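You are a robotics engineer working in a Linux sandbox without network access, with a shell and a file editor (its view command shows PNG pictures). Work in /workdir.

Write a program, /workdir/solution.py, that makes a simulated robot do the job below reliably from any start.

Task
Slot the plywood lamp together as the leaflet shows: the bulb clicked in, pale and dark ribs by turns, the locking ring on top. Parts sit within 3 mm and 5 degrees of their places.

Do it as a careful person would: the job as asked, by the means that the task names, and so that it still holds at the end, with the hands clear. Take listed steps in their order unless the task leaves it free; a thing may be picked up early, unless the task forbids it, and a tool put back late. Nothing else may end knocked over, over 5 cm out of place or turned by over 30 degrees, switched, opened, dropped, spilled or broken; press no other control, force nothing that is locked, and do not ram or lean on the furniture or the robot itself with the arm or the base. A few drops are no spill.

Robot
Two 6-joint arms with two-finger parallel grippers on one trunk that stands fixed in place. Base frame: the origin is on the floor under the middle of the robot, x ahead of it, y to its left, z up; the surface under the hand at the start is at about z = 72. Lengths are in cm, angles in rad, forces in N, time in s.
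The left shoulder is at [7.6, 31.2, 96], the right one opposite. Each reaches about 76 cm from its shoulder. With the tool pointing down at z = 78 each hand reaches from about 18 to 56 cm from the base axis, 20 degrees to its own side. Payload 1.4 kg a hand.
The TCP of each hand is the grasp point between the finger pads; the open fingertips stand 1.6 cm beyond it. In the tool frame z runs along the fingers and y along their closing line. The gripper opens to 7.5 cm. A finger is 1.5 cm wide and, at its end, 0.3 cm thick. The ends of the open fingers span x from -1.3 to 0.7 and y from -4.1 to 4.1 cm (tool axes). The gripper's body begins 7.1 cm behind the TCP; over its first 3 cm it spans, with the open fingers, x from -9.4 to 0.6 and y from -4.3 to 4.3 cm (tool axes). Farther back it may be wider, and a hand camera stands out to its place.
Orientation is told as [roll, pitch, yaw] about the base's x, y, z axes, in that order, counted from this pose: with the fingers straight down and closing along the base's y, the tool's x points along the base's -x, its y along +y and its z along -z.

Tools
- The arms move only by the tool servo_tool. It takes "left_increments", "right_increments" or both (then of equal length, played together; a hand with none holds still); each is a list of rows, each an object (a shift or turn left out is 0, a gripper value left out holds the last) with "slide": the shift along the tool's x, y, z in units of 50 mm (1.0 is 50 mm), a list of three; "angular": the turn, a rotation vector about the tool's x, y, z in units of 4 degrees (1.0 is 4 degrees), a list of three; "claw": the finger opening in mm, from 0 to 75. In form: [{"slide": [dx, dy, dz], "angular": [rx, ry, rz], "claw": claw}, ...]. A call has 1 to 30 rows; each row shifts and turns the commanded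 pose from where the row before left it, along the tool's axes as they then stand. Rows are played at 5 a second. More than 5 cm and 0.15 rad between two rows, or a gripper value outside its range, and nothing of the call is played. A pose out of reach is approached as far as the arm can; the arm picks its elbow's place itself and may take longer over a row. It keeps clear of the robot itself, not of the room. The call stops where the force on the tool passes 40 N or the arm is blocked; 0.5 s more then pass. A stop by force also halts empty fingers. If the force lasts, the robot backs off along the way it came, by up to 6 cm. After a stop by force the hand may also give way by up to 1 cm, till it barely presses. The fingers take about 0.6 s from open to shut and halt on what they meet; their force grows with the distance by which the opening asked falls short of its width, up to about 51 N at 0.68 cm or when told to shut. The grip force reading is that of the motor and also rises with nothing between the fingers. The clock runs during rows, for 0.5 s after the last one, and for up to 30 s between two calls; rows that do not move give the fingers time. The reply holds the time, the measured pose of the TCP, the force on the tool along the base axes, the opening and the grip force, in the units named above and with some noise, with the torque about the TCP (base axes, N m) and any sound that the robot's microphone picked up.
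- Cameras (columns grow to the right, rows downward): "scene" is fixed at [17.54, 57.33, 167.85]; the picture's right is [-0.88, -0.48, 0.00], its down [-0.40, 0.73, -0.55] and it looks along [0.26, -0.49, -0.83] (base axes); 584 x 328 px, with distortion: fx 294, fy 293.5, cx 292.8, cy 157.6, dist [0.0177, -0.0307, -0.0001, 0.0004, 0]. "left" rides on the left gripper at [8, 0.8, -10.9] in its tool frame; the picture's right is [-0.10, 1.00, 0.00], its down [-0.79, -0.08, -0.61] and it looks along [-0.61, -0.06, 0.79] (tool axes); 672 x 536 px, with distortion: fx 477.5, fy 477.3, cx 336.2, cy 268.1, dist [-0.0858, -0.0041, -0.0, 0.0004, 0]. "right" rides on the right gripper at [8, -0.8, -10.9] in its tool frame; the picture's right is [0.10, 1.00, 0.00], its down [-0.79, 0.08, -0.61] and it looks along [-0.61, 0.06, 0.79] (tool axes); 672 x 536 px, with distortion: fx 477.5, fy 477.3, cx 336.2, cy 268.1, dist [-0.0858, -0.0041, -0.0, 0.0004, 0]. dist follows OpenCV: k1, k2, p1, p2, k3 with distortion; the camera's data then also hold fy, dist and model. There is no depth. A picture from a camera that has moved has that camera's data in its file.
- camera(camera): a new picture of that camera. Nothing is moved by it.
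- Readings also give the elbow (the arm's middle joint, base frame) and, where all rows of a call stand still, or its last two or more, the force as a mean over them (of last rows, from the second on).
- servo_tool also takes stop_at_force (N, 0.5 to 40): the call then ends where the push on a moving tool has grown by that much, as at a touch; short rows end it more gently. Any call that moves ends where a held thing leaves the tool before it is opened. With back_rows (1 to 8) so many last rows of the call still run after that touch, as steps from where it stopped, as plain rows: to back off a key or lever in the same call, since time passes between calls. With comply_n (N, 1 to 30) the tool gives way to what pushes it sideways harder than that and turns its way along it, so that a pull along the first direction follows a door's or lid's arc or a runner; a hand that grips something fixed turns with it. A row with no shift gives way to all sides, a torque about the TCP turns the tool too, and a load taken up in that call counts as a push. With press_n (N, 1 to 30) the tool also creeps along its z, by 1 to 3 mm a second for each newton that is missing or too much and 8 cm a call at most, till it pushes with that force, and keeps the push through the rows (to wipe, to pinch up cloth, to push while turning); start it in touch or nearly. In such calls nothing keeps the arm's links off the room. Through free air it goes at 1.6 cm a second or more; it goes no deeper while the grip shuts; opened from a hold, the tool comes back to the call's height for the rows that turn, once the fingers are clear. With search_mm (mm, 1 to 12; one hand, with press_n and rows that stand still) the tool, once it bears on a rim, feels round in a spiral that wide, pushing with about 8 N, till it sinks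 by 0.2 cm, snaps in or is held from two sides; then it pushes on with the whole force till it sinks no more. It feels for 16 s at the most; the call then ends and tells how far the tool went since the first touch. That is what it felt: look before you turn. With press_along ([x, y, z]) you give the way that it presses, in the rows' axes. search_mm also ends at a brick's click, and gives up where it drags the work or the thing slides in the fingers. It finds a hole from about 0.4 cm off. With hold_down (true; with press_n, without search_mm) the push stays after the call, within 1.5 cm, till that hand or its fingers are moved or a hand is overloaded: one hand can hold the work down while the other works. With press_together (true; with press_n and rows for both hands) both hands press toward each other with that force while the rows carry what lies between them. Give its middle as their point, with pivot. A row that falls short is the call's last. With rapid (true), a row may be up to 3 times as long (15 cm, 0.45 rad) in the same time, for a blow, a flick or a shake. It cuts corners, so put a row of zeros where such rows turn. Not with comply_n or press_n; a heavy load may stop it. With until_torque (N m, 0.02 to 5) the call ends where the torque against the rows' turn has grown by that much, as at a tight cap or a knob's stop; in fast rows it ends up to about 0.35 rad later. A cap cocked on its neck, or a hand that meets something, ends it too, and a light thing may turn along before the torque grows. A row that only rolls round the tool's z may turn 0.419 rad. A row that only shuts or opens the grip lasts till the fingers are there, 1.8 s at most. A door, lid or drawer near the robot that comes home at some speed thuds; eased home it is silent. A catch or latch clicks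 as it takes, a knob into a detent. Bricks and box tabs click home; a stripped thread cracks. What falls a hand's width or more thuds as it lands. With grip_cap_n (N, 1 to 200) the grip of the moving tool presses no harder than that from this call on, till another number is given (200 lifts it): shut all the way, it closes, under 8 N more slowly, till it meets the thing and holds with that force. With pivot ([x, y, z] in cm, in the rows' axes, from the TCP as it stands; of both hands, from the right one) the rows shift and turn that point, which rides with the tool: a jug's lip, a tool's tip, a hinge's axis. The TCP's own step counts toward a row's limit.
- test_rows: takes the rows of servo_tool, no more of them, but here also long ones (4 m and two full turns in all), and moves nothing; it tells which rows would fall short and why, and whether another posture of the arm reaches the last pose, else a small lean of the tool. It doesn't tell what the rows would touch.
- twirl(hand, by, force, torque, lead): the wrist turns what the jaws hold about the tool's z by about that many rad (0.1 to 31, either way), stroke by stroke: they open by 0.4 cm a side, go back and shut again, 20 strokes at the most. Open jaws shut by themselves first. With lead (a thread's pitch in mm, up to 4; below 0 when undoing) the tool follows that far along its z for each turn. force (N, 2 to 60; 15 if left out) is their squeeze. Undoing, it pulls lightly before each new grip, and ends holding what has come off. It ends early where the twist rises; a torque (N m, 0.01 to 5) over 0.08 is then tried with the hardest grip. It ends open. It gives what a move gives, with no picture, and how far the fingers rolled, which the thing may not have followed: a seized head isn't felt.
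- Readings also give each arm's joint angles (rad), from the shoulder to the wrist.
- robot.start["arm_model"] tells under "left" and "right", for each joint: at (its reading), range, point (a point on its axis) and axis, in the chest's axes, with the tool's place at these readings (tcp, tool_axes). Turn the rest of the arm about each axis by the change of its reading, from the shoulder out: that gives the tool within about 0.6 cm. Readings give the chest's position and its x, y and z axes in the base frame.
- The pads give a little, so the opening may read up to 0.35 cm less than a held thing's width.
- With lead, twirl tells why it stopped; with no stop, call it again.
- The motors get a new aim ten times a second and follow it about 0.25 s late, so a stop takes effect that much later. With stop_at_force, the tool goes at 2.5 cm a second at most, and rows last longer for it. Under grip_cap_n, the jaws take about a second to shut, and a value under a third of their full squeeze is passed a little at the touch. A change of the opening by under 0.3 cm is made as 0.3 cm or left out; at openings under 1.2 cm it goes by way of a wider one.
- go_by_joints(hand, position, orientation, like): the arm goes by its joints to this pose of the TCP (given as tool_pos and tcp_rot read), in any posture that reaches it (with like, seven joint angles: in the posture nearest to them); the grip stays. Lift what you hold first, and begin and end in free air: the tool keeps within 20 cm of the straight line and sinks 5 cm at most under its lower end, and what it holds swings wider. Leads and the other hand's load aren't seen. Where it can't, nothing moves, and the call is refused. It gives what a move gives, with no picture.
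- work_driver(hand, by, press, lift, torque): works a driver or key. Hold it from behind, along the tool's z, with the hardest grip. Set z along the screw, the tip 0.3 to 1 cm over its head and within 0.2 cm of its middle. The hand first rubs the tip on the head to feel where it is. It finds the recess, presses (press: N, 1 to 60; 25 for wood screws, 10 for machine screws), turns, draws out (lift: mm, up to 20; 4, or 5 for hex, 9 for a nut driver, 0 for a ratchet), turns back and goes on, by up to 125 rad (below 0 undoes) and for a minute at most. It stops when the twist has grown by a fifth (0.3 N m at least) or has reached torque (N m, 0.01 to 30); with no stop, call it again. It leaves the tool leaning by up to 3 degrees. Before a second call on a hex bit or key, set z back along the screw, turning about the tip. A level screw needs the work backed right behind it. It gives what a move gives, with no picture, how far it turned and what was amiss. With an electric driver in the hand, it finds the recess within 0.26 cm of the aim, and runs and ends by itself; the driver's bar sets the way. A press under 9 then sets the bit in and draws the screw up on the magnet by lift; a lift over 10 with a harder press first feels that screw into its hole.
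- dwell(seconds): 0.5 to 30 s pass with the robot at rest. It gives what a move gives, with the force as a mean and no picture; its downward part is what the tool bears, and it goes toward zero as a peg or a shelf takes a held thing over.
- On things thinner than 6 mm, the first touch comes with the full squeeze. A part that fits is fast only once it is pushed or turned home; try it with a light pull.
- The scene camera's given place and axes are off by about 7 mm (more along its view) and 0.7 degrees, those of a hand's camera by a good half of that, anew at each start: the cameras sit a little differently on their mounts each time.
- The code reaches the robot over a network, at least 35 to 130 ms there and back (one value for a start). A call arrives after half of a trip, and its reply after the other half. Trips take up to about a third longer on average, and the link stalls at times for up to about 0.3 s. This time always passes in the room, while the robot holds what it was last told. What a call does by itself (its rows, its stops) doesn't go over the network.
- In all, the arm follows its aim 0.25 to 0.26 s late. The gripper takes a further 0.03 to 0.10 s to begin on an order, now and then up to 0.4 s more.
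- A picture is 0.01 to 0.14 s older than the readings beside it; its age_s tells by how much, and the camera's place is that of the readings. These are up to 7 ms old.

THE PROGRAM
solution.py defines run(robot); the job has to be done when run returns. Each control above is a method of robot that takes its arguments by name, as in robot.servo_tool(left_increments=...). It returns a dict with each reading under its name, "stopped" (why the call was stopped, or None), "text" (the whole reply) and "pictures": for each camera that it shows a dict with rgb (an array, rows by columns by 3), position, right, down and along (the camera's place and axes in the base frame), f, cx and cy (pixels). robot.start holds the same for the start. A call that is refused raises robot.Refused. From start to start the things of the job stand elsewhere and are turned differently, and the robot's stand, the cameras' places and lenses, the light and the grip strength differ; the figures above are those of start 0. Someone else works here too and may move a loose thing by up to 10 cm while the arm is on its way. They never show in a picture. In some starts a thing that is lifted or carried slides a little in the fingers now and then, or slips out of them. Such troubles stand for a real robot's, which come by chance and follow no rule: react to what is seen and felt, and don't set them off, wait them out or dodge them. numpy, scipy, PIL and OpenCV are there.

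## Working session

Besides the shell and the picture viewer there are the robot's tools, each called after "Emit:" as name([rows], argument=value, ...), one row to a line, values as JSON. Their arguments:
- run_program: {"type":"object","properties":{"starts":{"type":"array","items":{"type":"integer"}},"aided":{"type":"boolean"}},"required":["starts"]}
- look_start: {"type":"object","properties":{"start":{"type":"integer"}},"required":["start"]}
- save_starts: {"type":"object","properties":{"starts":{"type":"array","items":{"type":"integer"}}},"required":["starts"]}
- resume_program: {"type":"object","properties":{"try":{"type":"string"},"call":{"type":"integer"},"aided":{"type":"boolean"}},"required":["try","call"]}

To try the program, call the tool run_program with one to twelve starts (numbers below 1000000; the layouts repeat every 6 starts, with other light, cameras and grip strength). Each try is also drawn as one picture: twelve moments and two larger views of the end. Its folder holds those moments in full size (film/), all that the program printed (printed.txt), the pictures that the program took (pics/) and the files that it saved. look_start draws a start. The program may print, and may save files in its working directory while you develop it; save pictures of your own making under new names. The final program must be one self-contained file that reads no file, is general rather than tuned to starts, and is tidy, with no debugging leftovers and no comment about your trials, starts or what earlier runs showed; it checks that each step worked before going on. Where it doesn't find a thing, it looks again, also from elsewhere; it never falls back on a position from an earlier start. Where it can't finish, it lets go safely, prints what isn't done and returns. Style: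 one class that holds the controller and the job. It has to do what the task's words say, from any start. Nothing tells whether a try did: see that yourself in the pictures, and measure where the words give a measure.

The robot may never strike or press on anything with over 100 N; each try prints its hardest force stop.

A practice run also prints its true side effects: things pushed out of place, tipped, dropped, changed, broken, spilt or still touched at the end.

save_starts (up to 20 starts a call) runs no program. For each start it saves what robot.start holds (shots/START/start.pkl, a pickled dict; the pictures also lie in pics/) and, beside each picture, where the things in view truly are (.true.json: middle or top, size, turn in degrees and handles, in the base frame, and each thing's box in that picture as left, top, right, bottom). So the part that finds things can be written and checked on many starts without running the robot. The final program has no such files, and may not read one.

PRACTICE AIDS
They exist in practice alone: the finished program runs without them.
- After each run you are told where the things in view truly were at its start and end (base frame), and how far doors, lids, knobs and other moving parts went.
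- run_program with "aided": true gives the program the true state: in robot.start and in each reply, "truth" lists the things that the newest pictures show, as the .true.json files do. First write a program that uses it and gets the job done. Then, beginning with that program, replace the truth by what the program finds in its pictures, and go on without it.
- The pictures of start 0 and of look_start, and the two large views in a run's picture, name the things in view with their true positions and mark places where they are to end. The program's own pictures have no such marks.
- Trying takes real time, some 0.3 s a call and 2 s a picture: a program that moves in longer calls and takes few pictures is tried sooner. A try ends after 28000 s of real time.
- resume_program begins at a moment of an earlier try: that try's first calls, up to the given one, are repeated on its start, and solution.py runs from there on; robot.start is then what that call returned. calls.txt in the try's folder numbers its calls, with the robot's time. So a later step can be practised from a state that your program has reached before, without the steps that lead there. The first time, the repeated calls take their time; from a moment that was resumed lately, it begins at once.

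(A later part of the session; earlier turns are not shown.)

```bash
cd /workdir && cat runs/018_start1/log.txt | head -150; ls runs/018_start1 | head -50
```

```text
   locate tube_outline 3 r 50 [-16.63 -28.89   0.13   0.43   0.51   0.  ] 28 0.32
   locate ring_outline 3 r 50 [31.35  6.3   0.04 -0.22 -1.09 -0.  ] 11 0.24
   locate ring_outline 5 r 50 [-7.06 20.64 -0.1   0.05  0.36 -0.  ] 19 0.76
   locate ring_outline 7 r 50 [25.78 17.45  0.27  0.15 -2.12  0.  ] 13 0.21
   locate ring_outline 9 r 50 [29.8  -3.87 -0.11  0.05 -1.55 -0.  ] 14 0.13
   locate ring_outline 11 r 50 [-27.23 -38.64  -0.27   0.05  -0.49   0.  ] 18 0.31
   locate ring_outline 13 r 50 [-28.24 -19.35  -0.09   0.35   0.39  -0.  ] 13 0.18
{'bulb': array([ 27.65, -11.  ,  71.95,   0.  ,   0.  ]), 'tube': array([61.91, -6.77, 88.04,  0.  ,  0.36]), 'wheel': array([ 32.06, -31.15,  73.43,  -2.37,   0.42]), 'ring': array([37.86, 20.68, 73.62, -0.  ,  0.19])} [(array([  64.89,   22.46,   73.77, -159.14,    0.45]), np.float32(0.66145533)), (array([ 56.32, -37.12,  74.1 , 178.12,   0.49]), np.float32(0.25645432))] 69.3261227607727
MARK prep call 36
===== bulb
  grasp bulb 50 yaw 42 [ 0.05  0.03  0.02 -0.11  0.22 -0.14] 2.66
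   measure bulb 53 [-0.12 -0.03  0.07 -1.11  0.76  0.  ] 60 0.98 in foot [-0.18 -0.07  2.83 -1.22  0.52  0.04] 
   measure bulb 58 [-0.05 -0.06  0.01 -0.64  0.93 -0.  ] 60 1.0 in foot [ 0.26  0.21  1.16 -0.3   0.4   0.26] 
    > 61 before [-0.09 -0.03  1.1   0.03 -0.01 -0.01] [0.7, -0.6, 0.1]
    > 62  [-0.08 -0.08  0.2   0.13  0.13 -0.1 ] [-0.5, -0.7, 0.3]
   seek bulb True
    > 63  [-0.12 -0.02  0.03  0.25  0.28 -0.06] [0.7, 0.9, 5.7]
    > 64  [-0.17 -0.04 -0.17  0.52  0.47 -0.04] [0.9, 0.0, 9.6]
    > 65  [-0.25  0.   -0.31  0.65  0.78 -0.04] [-1.3, -0.7, 13.4]
  66  r at [41.76 -2.73 75.58] lag [ 3.65  3.04  5.11  5.93 -7.68  0.04] F [-1.0, 2.3, 17.6] w 2.66  ['heard: snap']
    > 66  [-0.23  0.09 -0.51  0.62  0.62  0.05] [-1.0, 2.3, 17.6]
    > 67  [ 0.06  0.03  0.    0.72 -0.15  0.08] [1.1, 1.1, 1.2]
    > 69  [-0.27  0.25 -0.38  0.4   0.3   0.28] [-1.9, 0.6, 12.3]
    > 70  [-0.39  0.32 -0.72  0.52  0.59  0.22] [-1.8, 1.0, 22.3]
    > 71  [-0.1   0.34 -0.06  0.23 -0.3   0.47] [1.4, 1.4, 2.9]
   locate outline 74 r 0.0 [ 0.05  0.06 -0.05  0.07  0.05  0.  ] 20 0.43
  inspect bulb 74 None
[43.57 -5.9  74.4   2.07  0.  ] 113.10108089447021
MARK bulb call 75
===== tube
  grasp tube 90 yaw 22 [-0.12 -0.01 -0.01  0.04  0.19  0.13] 4.88
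   measure tube 92 [ 0.4  -0.56 -0.75 -0.09 -0.72 -0.  ] 37 0.9 in foot [ 0.08 -0.77 20.68 -0.95  0.58  0.03] ('TRUE', [44.3, -4.4, 87.7], -101.0, 1)
   measure tube 96 [-0.12  0.03  0.31  1.14  0.34 -0.  ] 36 0.92 in foot [-0.09  0.14 17.73  1.21  0.05  0.16] ('TRUE', [44.3, -3.4, 84.5], -101.0, 1)
    > 99 before [ 0.11 -0.02  1.73 -0.07 -0.24  0.08] [0.9, -0.1, -0.7]
    > 100  [-0.26 -0.09  1.03 -0.24  0.36  0.19] [-0.9, -1.9, 1.8]
    > 101  [-0.06  0.12  0.94 -0.03 -0.06  0.26] [-0.8, -0.4, 3.2]
    > 102  [-0.05  0.2   0.94  0.15 -0.08  0.24] [-0.2, -1.6, 1.5]
    > 103  [ 0.08  0.09  0.99  0.08 -0.34  0.02] [0.3, -0.9, 3.4]
    > 104  [ 0.24  0.16  0.98  0.19 -0.36  0.09] [-1.3, -1.0, 0.6]
    > 105  [ 0.12  0.52  0.99  0.55 -0.28  0.26] [0.6, -0.3, 1.5]
    > 106  [ 0.12  0.45  0.99  0.68 -0.25  0.14] [2.2, 0.9, 0.1]
    > 107  [ 0.24  0.19  0.97  0.45 -0.43 -0.02] [-0.1, 0.3, 2.6]
    > 108  [ 0.37  0.17  1.05  0.1  -0.61  0.17] [1.1, 0.7, 1.3]
    > 109  [ 0.27  0.67  1.05  0.57 -0.39  0.39] [-0.1, -1.9, 1.1]
    > 110  [ 0.06  0.62  0.96  0.82 -0.46  0.22] [1.1, 0.9, 3.1]
    > 111  [ 0.42 -0.34  0.98 -0.15 -0.74 -0.34] [0.0, 1.0, 2.8]
    > 112  [ 0.98 -0.43  1.09 -0.77 -1.35 -0.15] [-0.8, -1.6, -0.1]
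   seek tube False
   measure tube 114 [ 0.03  0.   -0.07  0.21  0.24  0.  ] 36 0.92 in foot [-0.08 -0.07 16.69 -0.66  0.74  0.1 ] ('TRUE', [44.2, -3.9, 83.4], -101.0, 2)
    > 117 before [-0.12  0.01  1.6  -0.04  0.23 -0.23] [0.8, 0.3, -1.1]
    > 118  [-0.1   0.    0.99 -0.04  0.18  0.13] [0.1, -0.8, -0.3]
    > 119  [-0.01  0.11  0.91  0.21 -0.12  0.06] [-1.4, -0.2, 3.6]
    > 120  [-0.02  0.18  0.94  0.2  -0.13  0.05] [-0.3, 0.4, 2.8]
    > 121  [ 0.17 -0.01  0.96  0.1  -0.32 -0.09] [-0.5, 0.7, 1.0]
    > 122  [ 0.28  0.1   0.96  0.14 -0.31  0.06] [-0.8, -1.7, 0.4]
    > 123  [ 0.14  0.55  0.94  0.6  -0.19  0.42] [-2.2, -1.0, 0.4]
    > 124  [ 0.04  0.56  0.96  0.74 -0.29  0.19] [1.4, 1.3, 2.8]
    > 125  [ 0.19  0.15  0.92  0.41 -0.44 -0.17] [-0.4, 1.5, 0.8]
    > 126  [ 0.47  0.07  1.03  0.27 -0.8   0.08] [-0.4, -0.5, 0.0]
    > 127  [ 0.27  0.68  0.97  0.78 -0.45  0.43] [-0.1, -1.9, 0.7]
    > 128  [ 0.14  0.59  0.96  0.68 -0.74 -0.03] [0.9, 0.6, 0.9]
    > 129  [ 0.29 -0.02  0.93  0.31 -0.57 -0.21] [-0.8, 1.0, 2.8]
    > 130  [ 1.04 -0.4   1.03 -0.61 -1.44 -0.43] [-0.8, -1.5, 0.1]
   seek tube False
   measure tube 132 [0.05 0.02 0.02 0.05 0.41 0.  ] 36 0.95 in foot [-0.02  0.17 16.89 -0.31  0.51  0.19] ('TRUE', [44.3, -3.6, 83.6], -100.0, 1)
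    > 135 before [-0.06 -0.12  1.72 -0.2  -0.   -0.19] [-0.1, 0.0, 0.6]
    > 136  [-0.14 -0.09  0.99  0.11  0.27  0.05] [0.0, -0.5, 3.9]
    > 137  [-0.09 -0.04  0.93  0.3   0.14  0.1 ] [-1.3, -2.0, 3.8]
    > 138  [-0.12  0.05  0.95  0.34  0.15  0.09] [0.0, -0.6, 4.0]
    > 139  [-0.04 -0.07  0.95  0.23 -0.    0.03] [-1.5, -0.7, 3.7]
    > 140  [ 0.23 -0.    0.96  0.27 -0.41 -0.1 ] [-1.3, -1.0, 1.0]
    > 141  [ 0.11  0.26  0.96  0.54 -0.1   0.15] [-3.3, -3.8, 3.7]
    > 142  [ 0.1   0.23  0.95  0.68 -0.32 -0.13] [1.1, -0.3, 2.6]
    > 143  [ 0.23 -0.08  0.93  0.46 -0.49 -0.29] [-0.5, -0.6, 2.4]
    > 144  [ 0.32 -0.25  0.43  0.03 -0.17 -0.31] [-0.9, 1.0, -0.4]
   seek tube True
    > 145  [-0.08 -0.1  -0.4   0.12  0.2  -0.11] [0.9, 0.3, -0.5]
    > 146  [-0.1  -0.08 -0.44  0.17  0.27 -0.21] [0.4, -0.7, 0.7]
    > 147  [-0.15 -0.07 -0.52  0.26  0.41 -0.15] [-0.2, 0.0, 1.7]
    > 148  [ 0.18 -0.22 -0.3   0.33 -0.04 -0.34] [1.3, 0.9, -1.2]
   measure tube 149 [-0.02 -0.    1.17  0.15 -0.41 -0.  ] 33 0.94 in foot [ 0.15 -0.43 15.47  0.47 -0.45 -0.35] ('TRUE', [44.5, -3.9, 81.1], -101.0, 1)
   measure tube 151 [-0.03  0.09 -0.92  0.24  0.5   0.  ] 36 0.95 in foot [-0.16 -0.23 16.94  0.28  0.42 -0.19] ('TRUE', [44.3, -4.0, 83.4], -100.0, 1)
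    > 154 before [-0.17 -0.03  1.58 -0.12  0.39  0.  ] [-1.0, -1.0, -0.3]
    > 155  [ 0.16  0.16  1.26  0.26 -0.11 -0.1 ] [-0.6, 0.5, 0.6]
    > 156  [ 0.25  0.27  1.21  0.5  -0.35  0.01] [-0.8, 0.1, 2.9]
    > 157  [ 0.26  0.28  1.23  0.5  -0.35  0.01] [0.1, -0.9, 2.4]
    > 158  [ 0.32  0.12  1.22  0.4  -0.37 -0.11] [-0.5, -1.0, 1.8]
    > 159  [ 0.35  0.17  1.24  0.25 -0.52  0.2 ] [-3.6, -3.5, 1.4]
    > 160  [ 0.38  0.62  1.25  0.75 -0.46  0.26] [0.5, -0.2, 2.9]
    > 161  [ 0.34  0.57  1.23  0.92 -0.66  0.1 ] [0.9, 0.8, 2.7]
    > 162  [ 0.49  0.21  1.24  0.54 -0.76 -0.19] [-0.5, -0.5, 1.4]
    > 163  [ 0.7  -0.15  1.29 -0.34 -0.98 -0.35] [-0.6, -0.9, -0.1]
    > 164  [ 0.6   0.35  1.28  0.16 -0.86 -0.02] [1.8, -1.5, 0.6]
    > 165  [ 0.36  0.34  1.23  0.35 -0.83 -0.35] [3.1, 1.1, 2.8]
    > 166  [ 0.53 -0.51  1.2  -0.7  -0.78 -0.44] [-0.2, 0.1, 2.0]
    > 167  [ 0.74 -0.37  1.24 -0.56 -0.79 -0.32] [-3.8, -1.7, 0.3]
   seek tube False
   measure tube 169 [ 0.06 -0.15 -0.13  0.14  0.03 -0.  ] 36 0.95 in foot [ 0.4  -0.18 16.83 -0.67 -0.12 -0.14] ('TRUE', [44.8, -4.0, 83.4], -100.0, 2)
    > 172 before [-0.06 -0.05  1.72 -0.07  0.01  0.01] [0.6, 0.3, -0.7]
    > 173  [-0.18  0.04  1.12  0.37  0.13 -0.02] [-2.2, -2.1, 0.6]
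    > 174  [-0.14  0.15  1.09  0.49 -0.08  0.08] [0.7, -0.9, 1.9]
    > 175  [-0.14  0.19  1.11  0.49 -0.09  0.07] [-0.4, -0.1, 1.0]
    > 176  [-0.08  0.03  1.13  0.28 -0.13 -0.05] [-0.3, -0.4, 2.0]
    > 177  [ 0.08  0.12  1.12  0.38 -0.29  0.03] [-0.7, -1.2, 0.9]
    > 178  [ 0.1   0.75  1.13  1.17 -0.45  0.23] [0.2, 0.0, -0.4]
    > 179  [ 0.03  0.71  1.13  1.21 -0.51  0.21] [0.5, -0.2, 0.1]
    > 180  [ 0.14  0.22  1.12  0.61 -0.54 -0.27] [-1.2, 0.8, 2.1]
    > 181  [ 0.49  0.02  1.18  0.11 -0.88 -0.22] [-3.4, -2.4, 0.5]
    > 182  [ 0.14  0.87  1.19  1.25 -0.38  0.24] [2.8, 0.7, 2.1]
    > 183  [-0.07  0.72  1.12  1.23 -0.4   0.06] [0.5, -0.3, 0.3]
    > 184  [ 0.13 -0.44  1.03 -0.23 -0.44 -0.49] [-1.3, -0.1, 0.5]
    > 185  [ 0.93 -0.31  1.15 -0.23 -1.27 -0.65] [-0.9, 0.1, -1.7]
   seek tube False
   measure tube 187 [ 0.05 -0.13 -0.18 -0.07  0.1   0.  ] 35 0.92 in foot [-0.11 -0.27 16.96 -0.27 -0.34 -0.1 ] ('TRUE', [44.3, -3.9, 83.7], -100.0, 2)
    > 190 before [ 0.3   0.15  1.79  0.21 -0.34 -0.09] [0.4, 0.1, 0.7]
    > 191  [-0.23  0.03  0.96 -0.02  0.31  0.09] [-0.7, -1.2, 1.1]
    > 192  [-0.03  0.25  0.87  0.34 -0.2  -0.  ] [-0.6, -1.1, 5.2]
   seek tube True
    > 193  [ 0.15  0.39  0.86  0.71 -0.64  0.02] [-0.1, -0.4, 5.3]
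    > 194  [ 0.16  0.41  0.81  0.75 -0.51 -0.01] [-0.7, -1.4, 5.9]
    > 195  [ 0.17  0.52  0.72  0.86 -0.49 -0.01] [-0.8, -1.4, 7.6]
    > 196  [ 0.43  0.49  1.    0.71 -1.12 -0.26] [0.4, -0.5, 0.0]
   measure tube 197 [ 0.05  0.31  0.33 -1.12  1.39  0.  ] 35 0.95 in foot [ 0.26  0.79 15.93 -0.4   0.27 -0.27] ('TRUE', [44.6, -3.1, 82.5], -100.0, 2)
   measure tube 199 [-0.08  0.02 -0.06  0.44 -0.02  0.  ] 34 0.89 in foot [-0.04  0.55 16.85 -1.    2.01 -0.01] ('TRUE', [44.0, -3.4, 83.4], -99.0, 3)
    > 202 before [ 0.01  0.    1.75  0.08 -0.16  0.18] [0.3, 0.2, -0.3]
    > 203  [-0.23 -0.11  1.2  -0.04  0.15  0.  ] [-1.4, -1.0, -0.5]
    > 204  [-0.22 -0.1   1.15 -0.03  0.16  0.  ] [0.5, -0.2, 2.9]
    > 205  [-0.19 -0.05  1.17 -0.08  0.14  0.08] [-0.6, 0.3, 1.3]
    > 206  [-0.12 -0.17  1.13 -0.14  0.13 -0.06] [-0.3, -0.1, 2.1]
    > 207  [-0.02 -0.13  1.16 -0.28 -0.03 -0.04] [-1.4, -0.4, 1.0]
    > 208  [-0.13  0.36  1.08  0.24 -0.02  0.24] [-0.6, 0.4, 0.2]
    > 209  [-0.18  0.32  0.87  0.37  0.01  0.13] [0.8, 0.3, -0.8]
   seek tube True
    > 210  [-0.15  0.18  0.38  0.1   0.06  0.01] [1.2, 0.9, 0.2]
    > 211  [-0.27  0.14 -0.2   0.15  0.19  0.09] [-0.4, -0.4, 0.1]
    > 212  [-0.33  0.18 -0.27  0.24  0.27  0.09] [-0.7, 0.3, 2.7]
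    > 213  [-0.16  0.17 -0.1   0.16 -0.16  0.13] [-0.4, 0.1, -1.3]
   measure tube 214 [ 0.04 -0.08  1.1  -0.48 -0.71 -0.  ] 33 0.97 in foot [-0.07 -0.15 15.6  -0.32 -0.88  0.15] ('TRUE', [44.4, -3.9, 81.1], -99.0, 2)
   measure tube 216 [-0.08  0.   -1.16  0.87  0.53  0.  ] 38 1.0 in foot [ 0.01 -0.24 17.08  0.31 -0.39  0.03] ('TRUE', [44.5, -3.9, 83.7], -99.0, 2)
    > 219 before [ 0.05  0.01  1.73  0.05 -0.05 -0.22] [-0.2, -0.3, -0.3]
    > 220  [-0.   -0.06  1.12 -0.08  0.16  0.11] [-1.1, -0.6, 1.3]
    > 221  [ 0.08 -0.03  1.08  0.05 -0.04  0.15] [-1.1, -0.2, 5.7]
    > 222  [ 0.03  0.07  1.09 -0.03 -0.    0.35] [-1.1, -0.4, 3.6]
    > 223  [ 0.08 -0.1   1.09 -0.09 -0.01  0.15] [-1.1, -0.1, 4.0]
    > 224  [ 0.13 -0.1   1.12 -0.2  -0.04  0.26] [-1.7, -0.9, 2.9]
    > 225  [ 0.02  0.2   1.12  0.09 -0.03  0.35] [-1.7, -1.3, 2.7]
    > 226  [-0.02  0.15  1.1   0.09 -0.09  0.25] [-0.6, 0.4, 1.6]
    > 227  [ 0.17 -0.26  1.09 -0.1  -0.25  0.07] [-1.3, -0.5, 2.1]
    > 228  [ 0.62 -0.19  1.17 -0.24 -0.7   0.02] [-1.1, 0.1, 0.6]
    > 229  [ 0.4   0.48  1.17  0.58 -0.38  0.33] [-0.6, -1.9, 0.4]
bulb.state
calls.txt
film
film.png
log.txt
pics
prep.state
printed.txt
solution.py
v0003.pkl
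v0005.pkl
v0007.pkl
v0009.pkl
v0011.pkl
v0013.pkl
v0015.pkl
v0018.pkl
v0020.pkl
v0022.pkl
v0024.pkl
v0026.pkl
v0028.pkl
v0030.pkl
v0033.pkl
v0035.pkl
v0040.pkl
v0043.pkl
v0047.pkl
v0052.pkl
v0053.pkl
v0057.pkl
v0058.pkl
v0074.pkl
v0080.pkl
v0083.pkl
v0087.pkl
v0092.pkl
v0096.pkl
v0114.pkl
v0132.pkl
v0149.pkl
v0151.pkl
v0169.pkl
v0187.pkl
v0197.pkl
v0199.pkl
v0214.pkl
v0216.pkl
v0234.pkl
v0243.pkl
```

```bash
cd /workdir && wc -l dev/*.py && cat solution.py
```

```text
    60 dev/ctl.py
   124 dev/dbg.py
    39 dev/kin.py
  1232 dev/lamp.py
    27 dev/meas.py
    10 dev/mont.py
   164 dev/p1_geom.py
   192 dev/p2_vision.py
   273 dev/p3_parts.py
   227 dev/p4_ctl.py
   376 dev/p5_job.py
    80 dev/vis.py
  2804 total
import sys; sys.path.insert(0,'/workdir/dev')
from dbg import *
def run(robot):
    c=Dbg(robot); c.verbose=False; t=time.time()
    c.prepare(); log({k:xyz(p) for k,p in c.loose.items()},[(xyz(r.pose),r.paleness) for r in c.racks.values()],time.time()-t); c.mark('prep')
    for kind in (BULB,TUBE,WHEEL):
        log('=====',kind.name); c.fit_core(kind); log(xyz(c.foot),time.time()-t); c.mark(kind.name)
    for h in c.rib_hands():
        while c.racks[h].ribs:
            log('===== rib',len(c.slots),time.time()-t); c.fit_rib(h); c.mark('rib%d'%len(c.slots))
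```

```bash
cd /workdir && cat dev/p1_geom.py dev/p2_vision.py
```

```text
from types import SimpleNamespace

import cv2
import numpy as np
from scipy.ndimage import map_coordinates
from scipy.optimize import least_squares
from scipy.spatial import ConvexHull
from scipy.spatial.transform import Rotation

HANDS = ("left", "right")
OTHER = {"left": "right", "right": "left"}
SIDE = {"left": 1, "right": -1}
JOINTS = [0, 1, 3, 4, 5, 6]  # the third of the seven readings is a dummy
STIFFNESS = np.array([80.0, 80, 80, 15, 12, 12])  # of the joints, N m per rad
EX, EY, EZ = np.eye(3)
TOOL_DOWN = np.diag([-1.0, 1.0, -1.0])
TABLE = 72.0
CLEAR = 95.0  # an empty hand at this height passes over every part
WORK_X = 44.0  # how far ahead of the robot the lamp stands while it is built
WORK_BEARING = 152.0  # from the lamp to the slot that the left hand fills; mirrored for the right

# ------------------------------------------------------------------ poses (4 x 4, cm)


def turn(vector):
    """Rotation matrix of a rotation vector."""
    return cv2.Rodrigues(np.asarray(vector, float))[0]


def pose_of(place=(0, 0, 0), axes=None):
    pose = np.eye(4)
    pose[:3, 3] = place
    if axes is not None:
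        pose[:3, :3] = axes
    return pose


def shift(x=0.0, y=0.0, z=0.0):
    return pose_of((x, y, z))


def spin(degrees, axis=EZ):
    return pose_of(axes=turn(np.radians(degrees) * axis))


def tool_at(place, yaw=0.0, tilt=0.0):
    """Tool pose whose fingers point down and, by `tilt` degrees, toward the bearing `yaw`."""
    return pose_of(place) @ spin(yaw) @ spin(-tilt, EY) @ pose_of(axes=TOOL_DOWN)


def inverse(pose):
    return pose_of(-pose[:3, :3].T @ pose[:3, 3], pose[:3, :3].T)


def carry(pose, points):
    return np.asarray(points, float) @ pose[:3, :3].T + pose[:3, 3]


def step_of(vector):
    """Pose of a shift and a rotation vector, six numbers in all."""
    return pose_of(vector[:3], turn(vector[3:]))


def gap(start, end):
    """The six numbers that lead from one pose to another, in the first one's axes."""
    relative = inverse(start) @ end
    return np.r_[relative[:3, 3], Rotation.from_matrix(relative[:3, :3]).as_rotvec()]


def between(start, end, share):
    return start @ step_of(gap(start, end) * share)


def bearing(vector):
    return np.degrees(np.arctan2(vector[1], vector[0]))


def heading(degrees):
    return np.array([np.cos(np.radians(degrees)), np.sin(np.radians(degrees)), 0.0])


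def wrap(degrees, period=360.0):
    return (degrees + period / 2) % period - period / 2


def upright(pose, height=None):
    """The same place and heading with the z axis vertical."""
    place = np.r_[pose[:2, 3], pose[2, 3] if height is None else height]
    return pose_of(place) @ spin(bearing(pose[:2, 0] + [pose[1, 1], -pose[0, 1]]))


def raised(pose, height=CLEAR):
    return shift(z=max(0.0, height - pose[2, 3])) @ pose


def lean_of(pose):
    """Angle between a pose's z axis and the vertical (degrees)."""
    return np.degrees(np.arccos(np.clip(pose[2, 2], -1, 1)))


def clearance(solids, points):
    """About how far the nearest of the points lies from convex solids (negative: inside)."""
    points = np.c_[points, np.ones(len(points))]
    return min((points @ ConvexHull(solid).equations.T).max(1).min() for solid in solids)


def square(axes):
    """The rotation matrix nearest to rounded axes."""
    left, _, right = np.linalg.svd(axes)
    return left @ right


# ------------------------------------------------------------------ arm kinematics


def chain_of(start, hand):
    model = start["arm_model"][hand]
    chest = pose_of(start["chest position"], square(np.array(start["chest axes"]).T))
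    axes = np.array(model["axis"])[JOINTS] @ chest[:3, :3].T
    return SimpleNamespace(
        zero=np.array(model["at"])[JOINTS], limits=np.array(model["range"])[JOINTS],
        points=carry(chest, np.array(model["point"])[JOINTS]),
        axes=axes / np.linalg.norm(axes, axis=1)[:, None],
        tool=chest @ pose_of(model["tcp"], square(np.array(model["tool_axes"]).T)))


def forward(chain, joints):
    """Tool pose, and a point on and the direction of each joint's axis."""
    rotation, offset = np.eye(3), np.zeros(3)
    points, axes = np.zeros((2, 6, 3))
    for i in range(6):
        points[i], axes[i] = rotation @ chain.points[i] + offset, rotation @ chain.axes[i]
        bend = turn(axes[i] * (joints[i] - chain.zero[i]))
        rotation, offset = bend @ rotation, bend @ (offset - points[i]) + points[i]
    return pose_of(offset, rotation) @ chain.tool, points, axes


def solve_joints(chain, goal, joints=(0, 0.6, 1.3, 0.9, 1.57, 0)):
    """Joint angles for a tool pose and their least distance from a limit (negative: out of reach)."""
    joints = np.array(joints, float)
    weights = np.array([1, 1, 1, 20, 20, 20])
    for _ in range(50):
        pose, points, axes = forward(chain, joints)
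        error = (gap(pose, goal).reshape(2, 3) @ pose[:3, :3].T).ravel() * weights
        if error @ error < 1e-6:
            break
        jacobian = np.c_[np.cross(axes, pose[:3, 3] - points), axes].T * weights[:, None]
        change = np.linalg.solve(jacobian.T @ jacobian + 0.3 * np.eye(6), jacobian.T @ error)
        joints += change * min(1.0, 0.4 / np.abs(change).max())
        joints[2] = max(joints[2], 0.0)
    margin = np.minimum(joints - chain.limits[:, 0], chain.limits[:, 1] - joints).min()
    return joints, margin if error @ error < 0.01 else -1.0


def flex(chain, joints, faults):
    """True tool pose in the frame of the read one, from six joint offsets and four sags."""
    pose, points, axes = forward(chain, joints)
    hand = 0.75 * points[5] + 0.25 * pose[:3, 3]
    masses = np.array([[0, 0, 0], [1, 0.8, 1], [1, 0.8, 0], [1, 0, 0], [1, 0, 0], [0, 0, 0]])
    levers = masses @ np.array([hand, points[3], points[2]]) - masses.sum(1)[:, None] * points
    torques = levers[:, 0] * axes[:, 1] - levers[:, 1] * axes[:, 0]
    sag = np.r_[0, faults[6:] / [100, 50, 10, 10], 0] * torques
    return inverse(pose) @ forward(chain, joints + faults[:6] + sag)[0]


# ------------------------------------------------------------------ pictures and edge fitting
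# An outline is an array with one row per edge point: place (3), tangent (3), the direction
# toward the brighter or warmer side (3), and which of the following the edge shows in.

BRIGHT, WARM, EITHER, PALE = range(4)  # brighter, warmer, any change, brighter or warmer
GRIPPER_ROW = 425  # the gripper's body covers the picture from this row on


def camera_pose(picture):
    return pose_of(picture["position"], square(np.array([picture[k] for k in ("right", "down", "along")]).T))


def view_of(picture):
    rgb = picture["rgb"].astype(np.float32)
    grey = cv2.GaussianBlur(cv2.cvtColor(rgb, cv2.COLOR_RGB2GRAY), (0, 0), 0.6)
    warm = 250 * (0.7 * rgb[..., 0] + 0.3 * rgb[..., 1] - rgb[..., 2]) / (rgb.max(2) + 60)
    return SimpleNamespace(
        rgb=rgb, layers=(grey, cv2.GaussianBlur(warm, (0, 0), 0.9)), told=camera_pose(picture),
        lens=np.array([[picture["f"], 0, picture["cx"]], [0, picture["fy"], picture["cy"]], [0, 0, 1.0]]),
        dist=np.array(picture["dist"], float), free=np.ones(grey.shape, np.uint8), responses=None)


def pixels(view, points):
    """Pixels of points given in the camera's frame."""
    depth = np.maximum(points[..., 2], 0.5)
    x, y = points[..., 0] / depth, points[..., 1] / depth
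    k1, k2, p1, p2, k3 = view.dist
    rr = np.minimum(x * x + y * y, 2.0)
    gain = 1 + rr * (k1 + rr * (k2 + rr * k3))
    u = x * gain + 2 * p1 * x * y + p2 * (rr + 2 * x * x)
    v = y * gain + 2 * p2 * x * y + p1 * (rr + 2 * y * y)
    return np.stack([view.lens[0, 0] * u + view.lens[0, 2], view.lens[1, 1] * v + view.lens[1, 2]], -1)


def project(view, points):
    return pixels(view, carry(inverse(view.pose), points))


def is_free(view, uv):
    """Which pixels lie in the picture and are not known to be covered."""
    height, width = view.free.shape
    u = np.clip(uv[..., 0] + 0.5, 0, width - 1).astype(int)
    v = np.clip(uv[..., 1] + 0.5, 0, height - 1).astype(int)
    return (view.free[v, u] > 0) & (u > 2) & (v > 2) & (u < width - 3) & (v < height - 3)


def shades(view, layer, points):
    """A layer's values where points show; 0 where they do not."""
    uv = project(view, points)
    return map_coordinates(view.layers[layer], uv.T[::-1], order=1) * is_free(view, uv)


def covered(view, solids, margin=3):
    """A copy of the view with convex solids (arrays of points) marked as covering it."""
    free = view.free.copy()
    for solid in solids:
        points = carry(inverse(view.pose), solid)
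        if points[:, 2].min() > 1:
            hull = cv2.convexHull(np.clip(pixels(view, points), -3000, 3000).astype(np.int32))
            cv2.fillConvexPoly(free, hull, 0)
            cv2.polylines(free, [hull], True, 0, 2 * margin + 1)
    return SimpleNamespace(**{**vars(view), "free": free})


def line(start, end, count, side, layer=BRIGHT):
    start, end = np.array(start, float), np.array(end, float)
    share = (np.arange(count)[:, None] + 0.7) / (count + 0.4)
    rest = np.r_[(end - start) / np.linalg.norm(end - start), side, layer]
    return np.c_[start + share * (end - start), np.tile(rest, (count, 1))]


def arc(radius, height, degrees, outward, layer=BRIGHT):
    """Points of a level circle; `outward` is 1 if the outside is the brighter side, else -1."""
    angles = np.radians(np.asarray(degrees, float))
    out = np.c_[np.cos(angles), np.sin(angles), 0 * angles]
    return np.c_[radius * out + height * EZ, np.cross(EZ, out), outward * out, np.full(len(out), layer)]


def placed(pose, outline):
    axes = pose[:3, :3].T
    return np.c_[carry(pose, outline[:, :3]), outline[:, 3:6] @ axes, outline[:, 6:9] @ axes, outline[:, 9]]


def draw(view, outline, relative):
    """Pixels and unit normals (toward the brighter side) of an outline posed in the camera's frame."""
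    axes = relative[:3, :3].T
    points = carry(relative, outline[:, :3])
    uv = pixels(view, points)
    along = pixels(view, points + 0.01 * outline[:, 3:6] @ axes) - uv
    aside = pixels(view, points + 0.01 * outline[:, 6:9] @ axes) - uv
    normal = along[..., ::-1] * [1, -1] / (np.linalg.norm(along, axis=-1, keepdims=True) + 1e-9)
    return uv, normal * np.where((normal * aside).sum(-1, keepdims=True) < 0, -1, 1)


def find_edges(view, outline, relative, reach):
    """For the outline's visible points, the nearest fitting edges within `reach` pixels."""
    uv, normal = draw(view, outline, relative)
    seen = is_free(view, uv)
    outline, uv, normal = outline[seen], uv[seen], normal[seen]
    offsets = np.arange(-reach - 1.0, reach + 1.1, 0.5)
    spots = uv[:, None] + offsets[:, None] * normal[:, None]
    grey, warm = (map_coordinates(layer, [spots[..., 1], spots[..., 0]], order=1, mode="nearest")
                  for layer in view.layers)
    grey, warm = grey[:, 2:] - grey[:, :-2], warm[:, 2:] - warm[:, :-2]
    slope = np.choose(outline[:, 9:].astype(int), [grey, warm, np.hypot(grey, warm), np.maximum(grey, warm)])
    before, middle, after = slope[:, :-2], slope[:, 1:-1], slope[:, 2:]
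    peaks = (middle >= before) & (middle > after) & (middle > 3.5) & is_free(view, spots[:, 2:-2])
    merit = np.where(peaks, np.sqrt(np.abs(middle)) * np.exp(-0.7 * (offsets[2:-2] / reach) ** 2), 0)
    best = np.arange(len(uv)), merit.argmax(1)
    bend = np.minimum(before[best] - 2 * middle[best] + after[best], -1e-6)
    offset = offsets[2:-2][best[1]] + 0.5 * np.clip(0.5 * (before[best] - after[best]) / bend, -0.5, 0.5)
    found = merit[best] > 0
    return SimpleNamespace(points=outline[found, :3], normal=normal[found], seen=len(uv),
                           target=(uv + offset[:, None] * normal)[found])


def fit(views, outline_of, guess, slack, reaches=(8, 5, 3, 2)):
    """Refine a thing's pose until its outline lies on the edges of the pictures.

    `outline_of(eye)` gives the outline as seen from a place in the thing's frame; `slack` says how
    far the pose may differ from the guess (x, y, z in cm, then turns about them in degrees)."""
    stiffness = np.diag(1 / (np.array(slack) * np.r_[1, 1, 1, np.radians([1, 1, 1])]) ** 2)
    pose = guess
    for reach in reaches:
        marks = [find_edges(view, outline_of((inverse(pose) @ view.pose)[:3, 3]), inverse(view.pose) @ pose, reach)
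                 for view in views]
        for _ in range(4):
            rows, misses = [], []
            for view, mark in zip(views, marks):
                relative = inverse(view.pose) @ pose
                points = carry(relative, mark.points)
                uv = pixels(view, points)
                pull = np.stack([((pixels(view, points + 1e-3 * axis) - uv) * mark.normal).sum(1) / 1e-3
                                 for axis in relative[:3, :3].T], 1)
                rows.append(np.c_[pull, np.cross(mark.points, pull)])
                misses.append(((mark.target - uv) * mark.normal).sum(1))
            rows, misses = np.vstack(rows), np.concatenate(misses)
            scale = 0.2 * reach + 0.1
            weights = 1 / (1 + (misses / scale) ** 2) / (scale + 0.3) ** 2
            normal_matrix = rows.T @ (weights[:, None] * rows) + stiffness
            change = rows.T @ (weights * misses) + stiffness @ gap(pose, guess)
            pose = pose @ step_of(np.linalg.solve(normal_matrix, change))
    hits, seen = int((np.abs(misses) < 1.0).sum()), sum(mark.seen for mark in marks)
    return SimpleNamespace(pose=pose, hits=hits, seen=seen, share=hits / max(seen, 1))


def edge_responses(view):
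    """For each kind of edge and 16 directions: how clearly such an edge shows near each pixel."""
    if view.responses is None:
        slopes = [cv2.resize(np.dstack(np.gradient(cv2.GaussianBlur(layer, (0, 0), 0.7))[::-1]), None, fx=0.5,
                             fy=0.5, interpolation=cv2.INTER_AREA) for layer in view.layers]
        maps = np.zeros((4, 16) + slopes[0].shape[:2], np.float32)
        for layer, slope in enumerate(slopes):
            strength = np.linalg.norm(slope, axis=2) + 1e-6
            for k in range(16):
                agreement = np.maximum(slope @ heading(22.5 * k)[:2] / strength, 0) ** 8
                near = cv2.dilate((agreement * np.clip(strength / 4 - 0.3, 0, 1)).astype(np.float32), np.ones((3, 3)))
                maps[layer, k] = cv2.GaussianBlur(near, (0, 0), 0.7)
        maps[PALE] = maps[:2].max(0)
        maps[EITHER] = np.maximum(maps[PALE], np.roll(maps[PALE], 8, 0))
        view.responses = maps
    return view.responses


def search(view, outline_of, middle, radius, yaws=(0,), pitch=0.35, count=3):
    """The likeliest few poses of a thing within `radius` of the pose `middle`, turned by one of `yaws`."""
    maps = edge_responses(view)
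    steps = pitch * np.arange(-(radius // pitch), radius // pitch + 1)
    spots = np.stack(np.meshgrid(steps, steps, [0.0]), -1).reshape(-1, 3)
    spots = spots[np.linalg.norm(spots, axis=1) <= radius]
    to_camera = inverse(view.pose) @ middle
    seen_at = carry(to_camera, spots)
    spots = spots[(np.abs(seen_at[:, :2]) < 0.8 * seen_at[:, 2:] + 8).all(1)]
    tiles = np.round(spots[:, :2] / 7) @ [1000, 1]
    found = []
    for tile in np.unique(tiles):
        group = spots[tiles == tile]
        centre = group.mean(0)
        offsets = ((group - centre) @ to_camera[:3, :3].T).astype(np.float32)
        for yaw in yaws:
            relative = to_camera @ pose_of(centre) @ spin(yaw)
            outline = outline_of(inverse(relative)[:3, 3])
            outline = outline[np.linspace(0, len(outline) - 1, min(len(outline), 80)).astype(int)]
            normal = draw(view, outline, relative)[1]
            direction = np.round(np.arctan2(normal[:, 1], normal[:, 0]) * 8 / np.pi).astype(int) % 16
            uv = pixels(view, carry(relative, outline[:, :3]).astype(np.float32) + offsets[:, None])
            seen = is_free(view, uv)
            u, v = (np.where(seen, uv[..., k] / 2, 0).astype(int) for k in (0, 1))
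            score = (maps[outline[:, 9].astype(int), direction, v, u] * seen).sum(1) / (seen.sum(1) + 0.3 * len(outline))
            found.append((score.max(), middle @ pose_of(group[score.argmax()]) @ spin(yaw)))
    return [pose for _, pose in sorted(found, key=lambda item: -item[0])[:count]]
```

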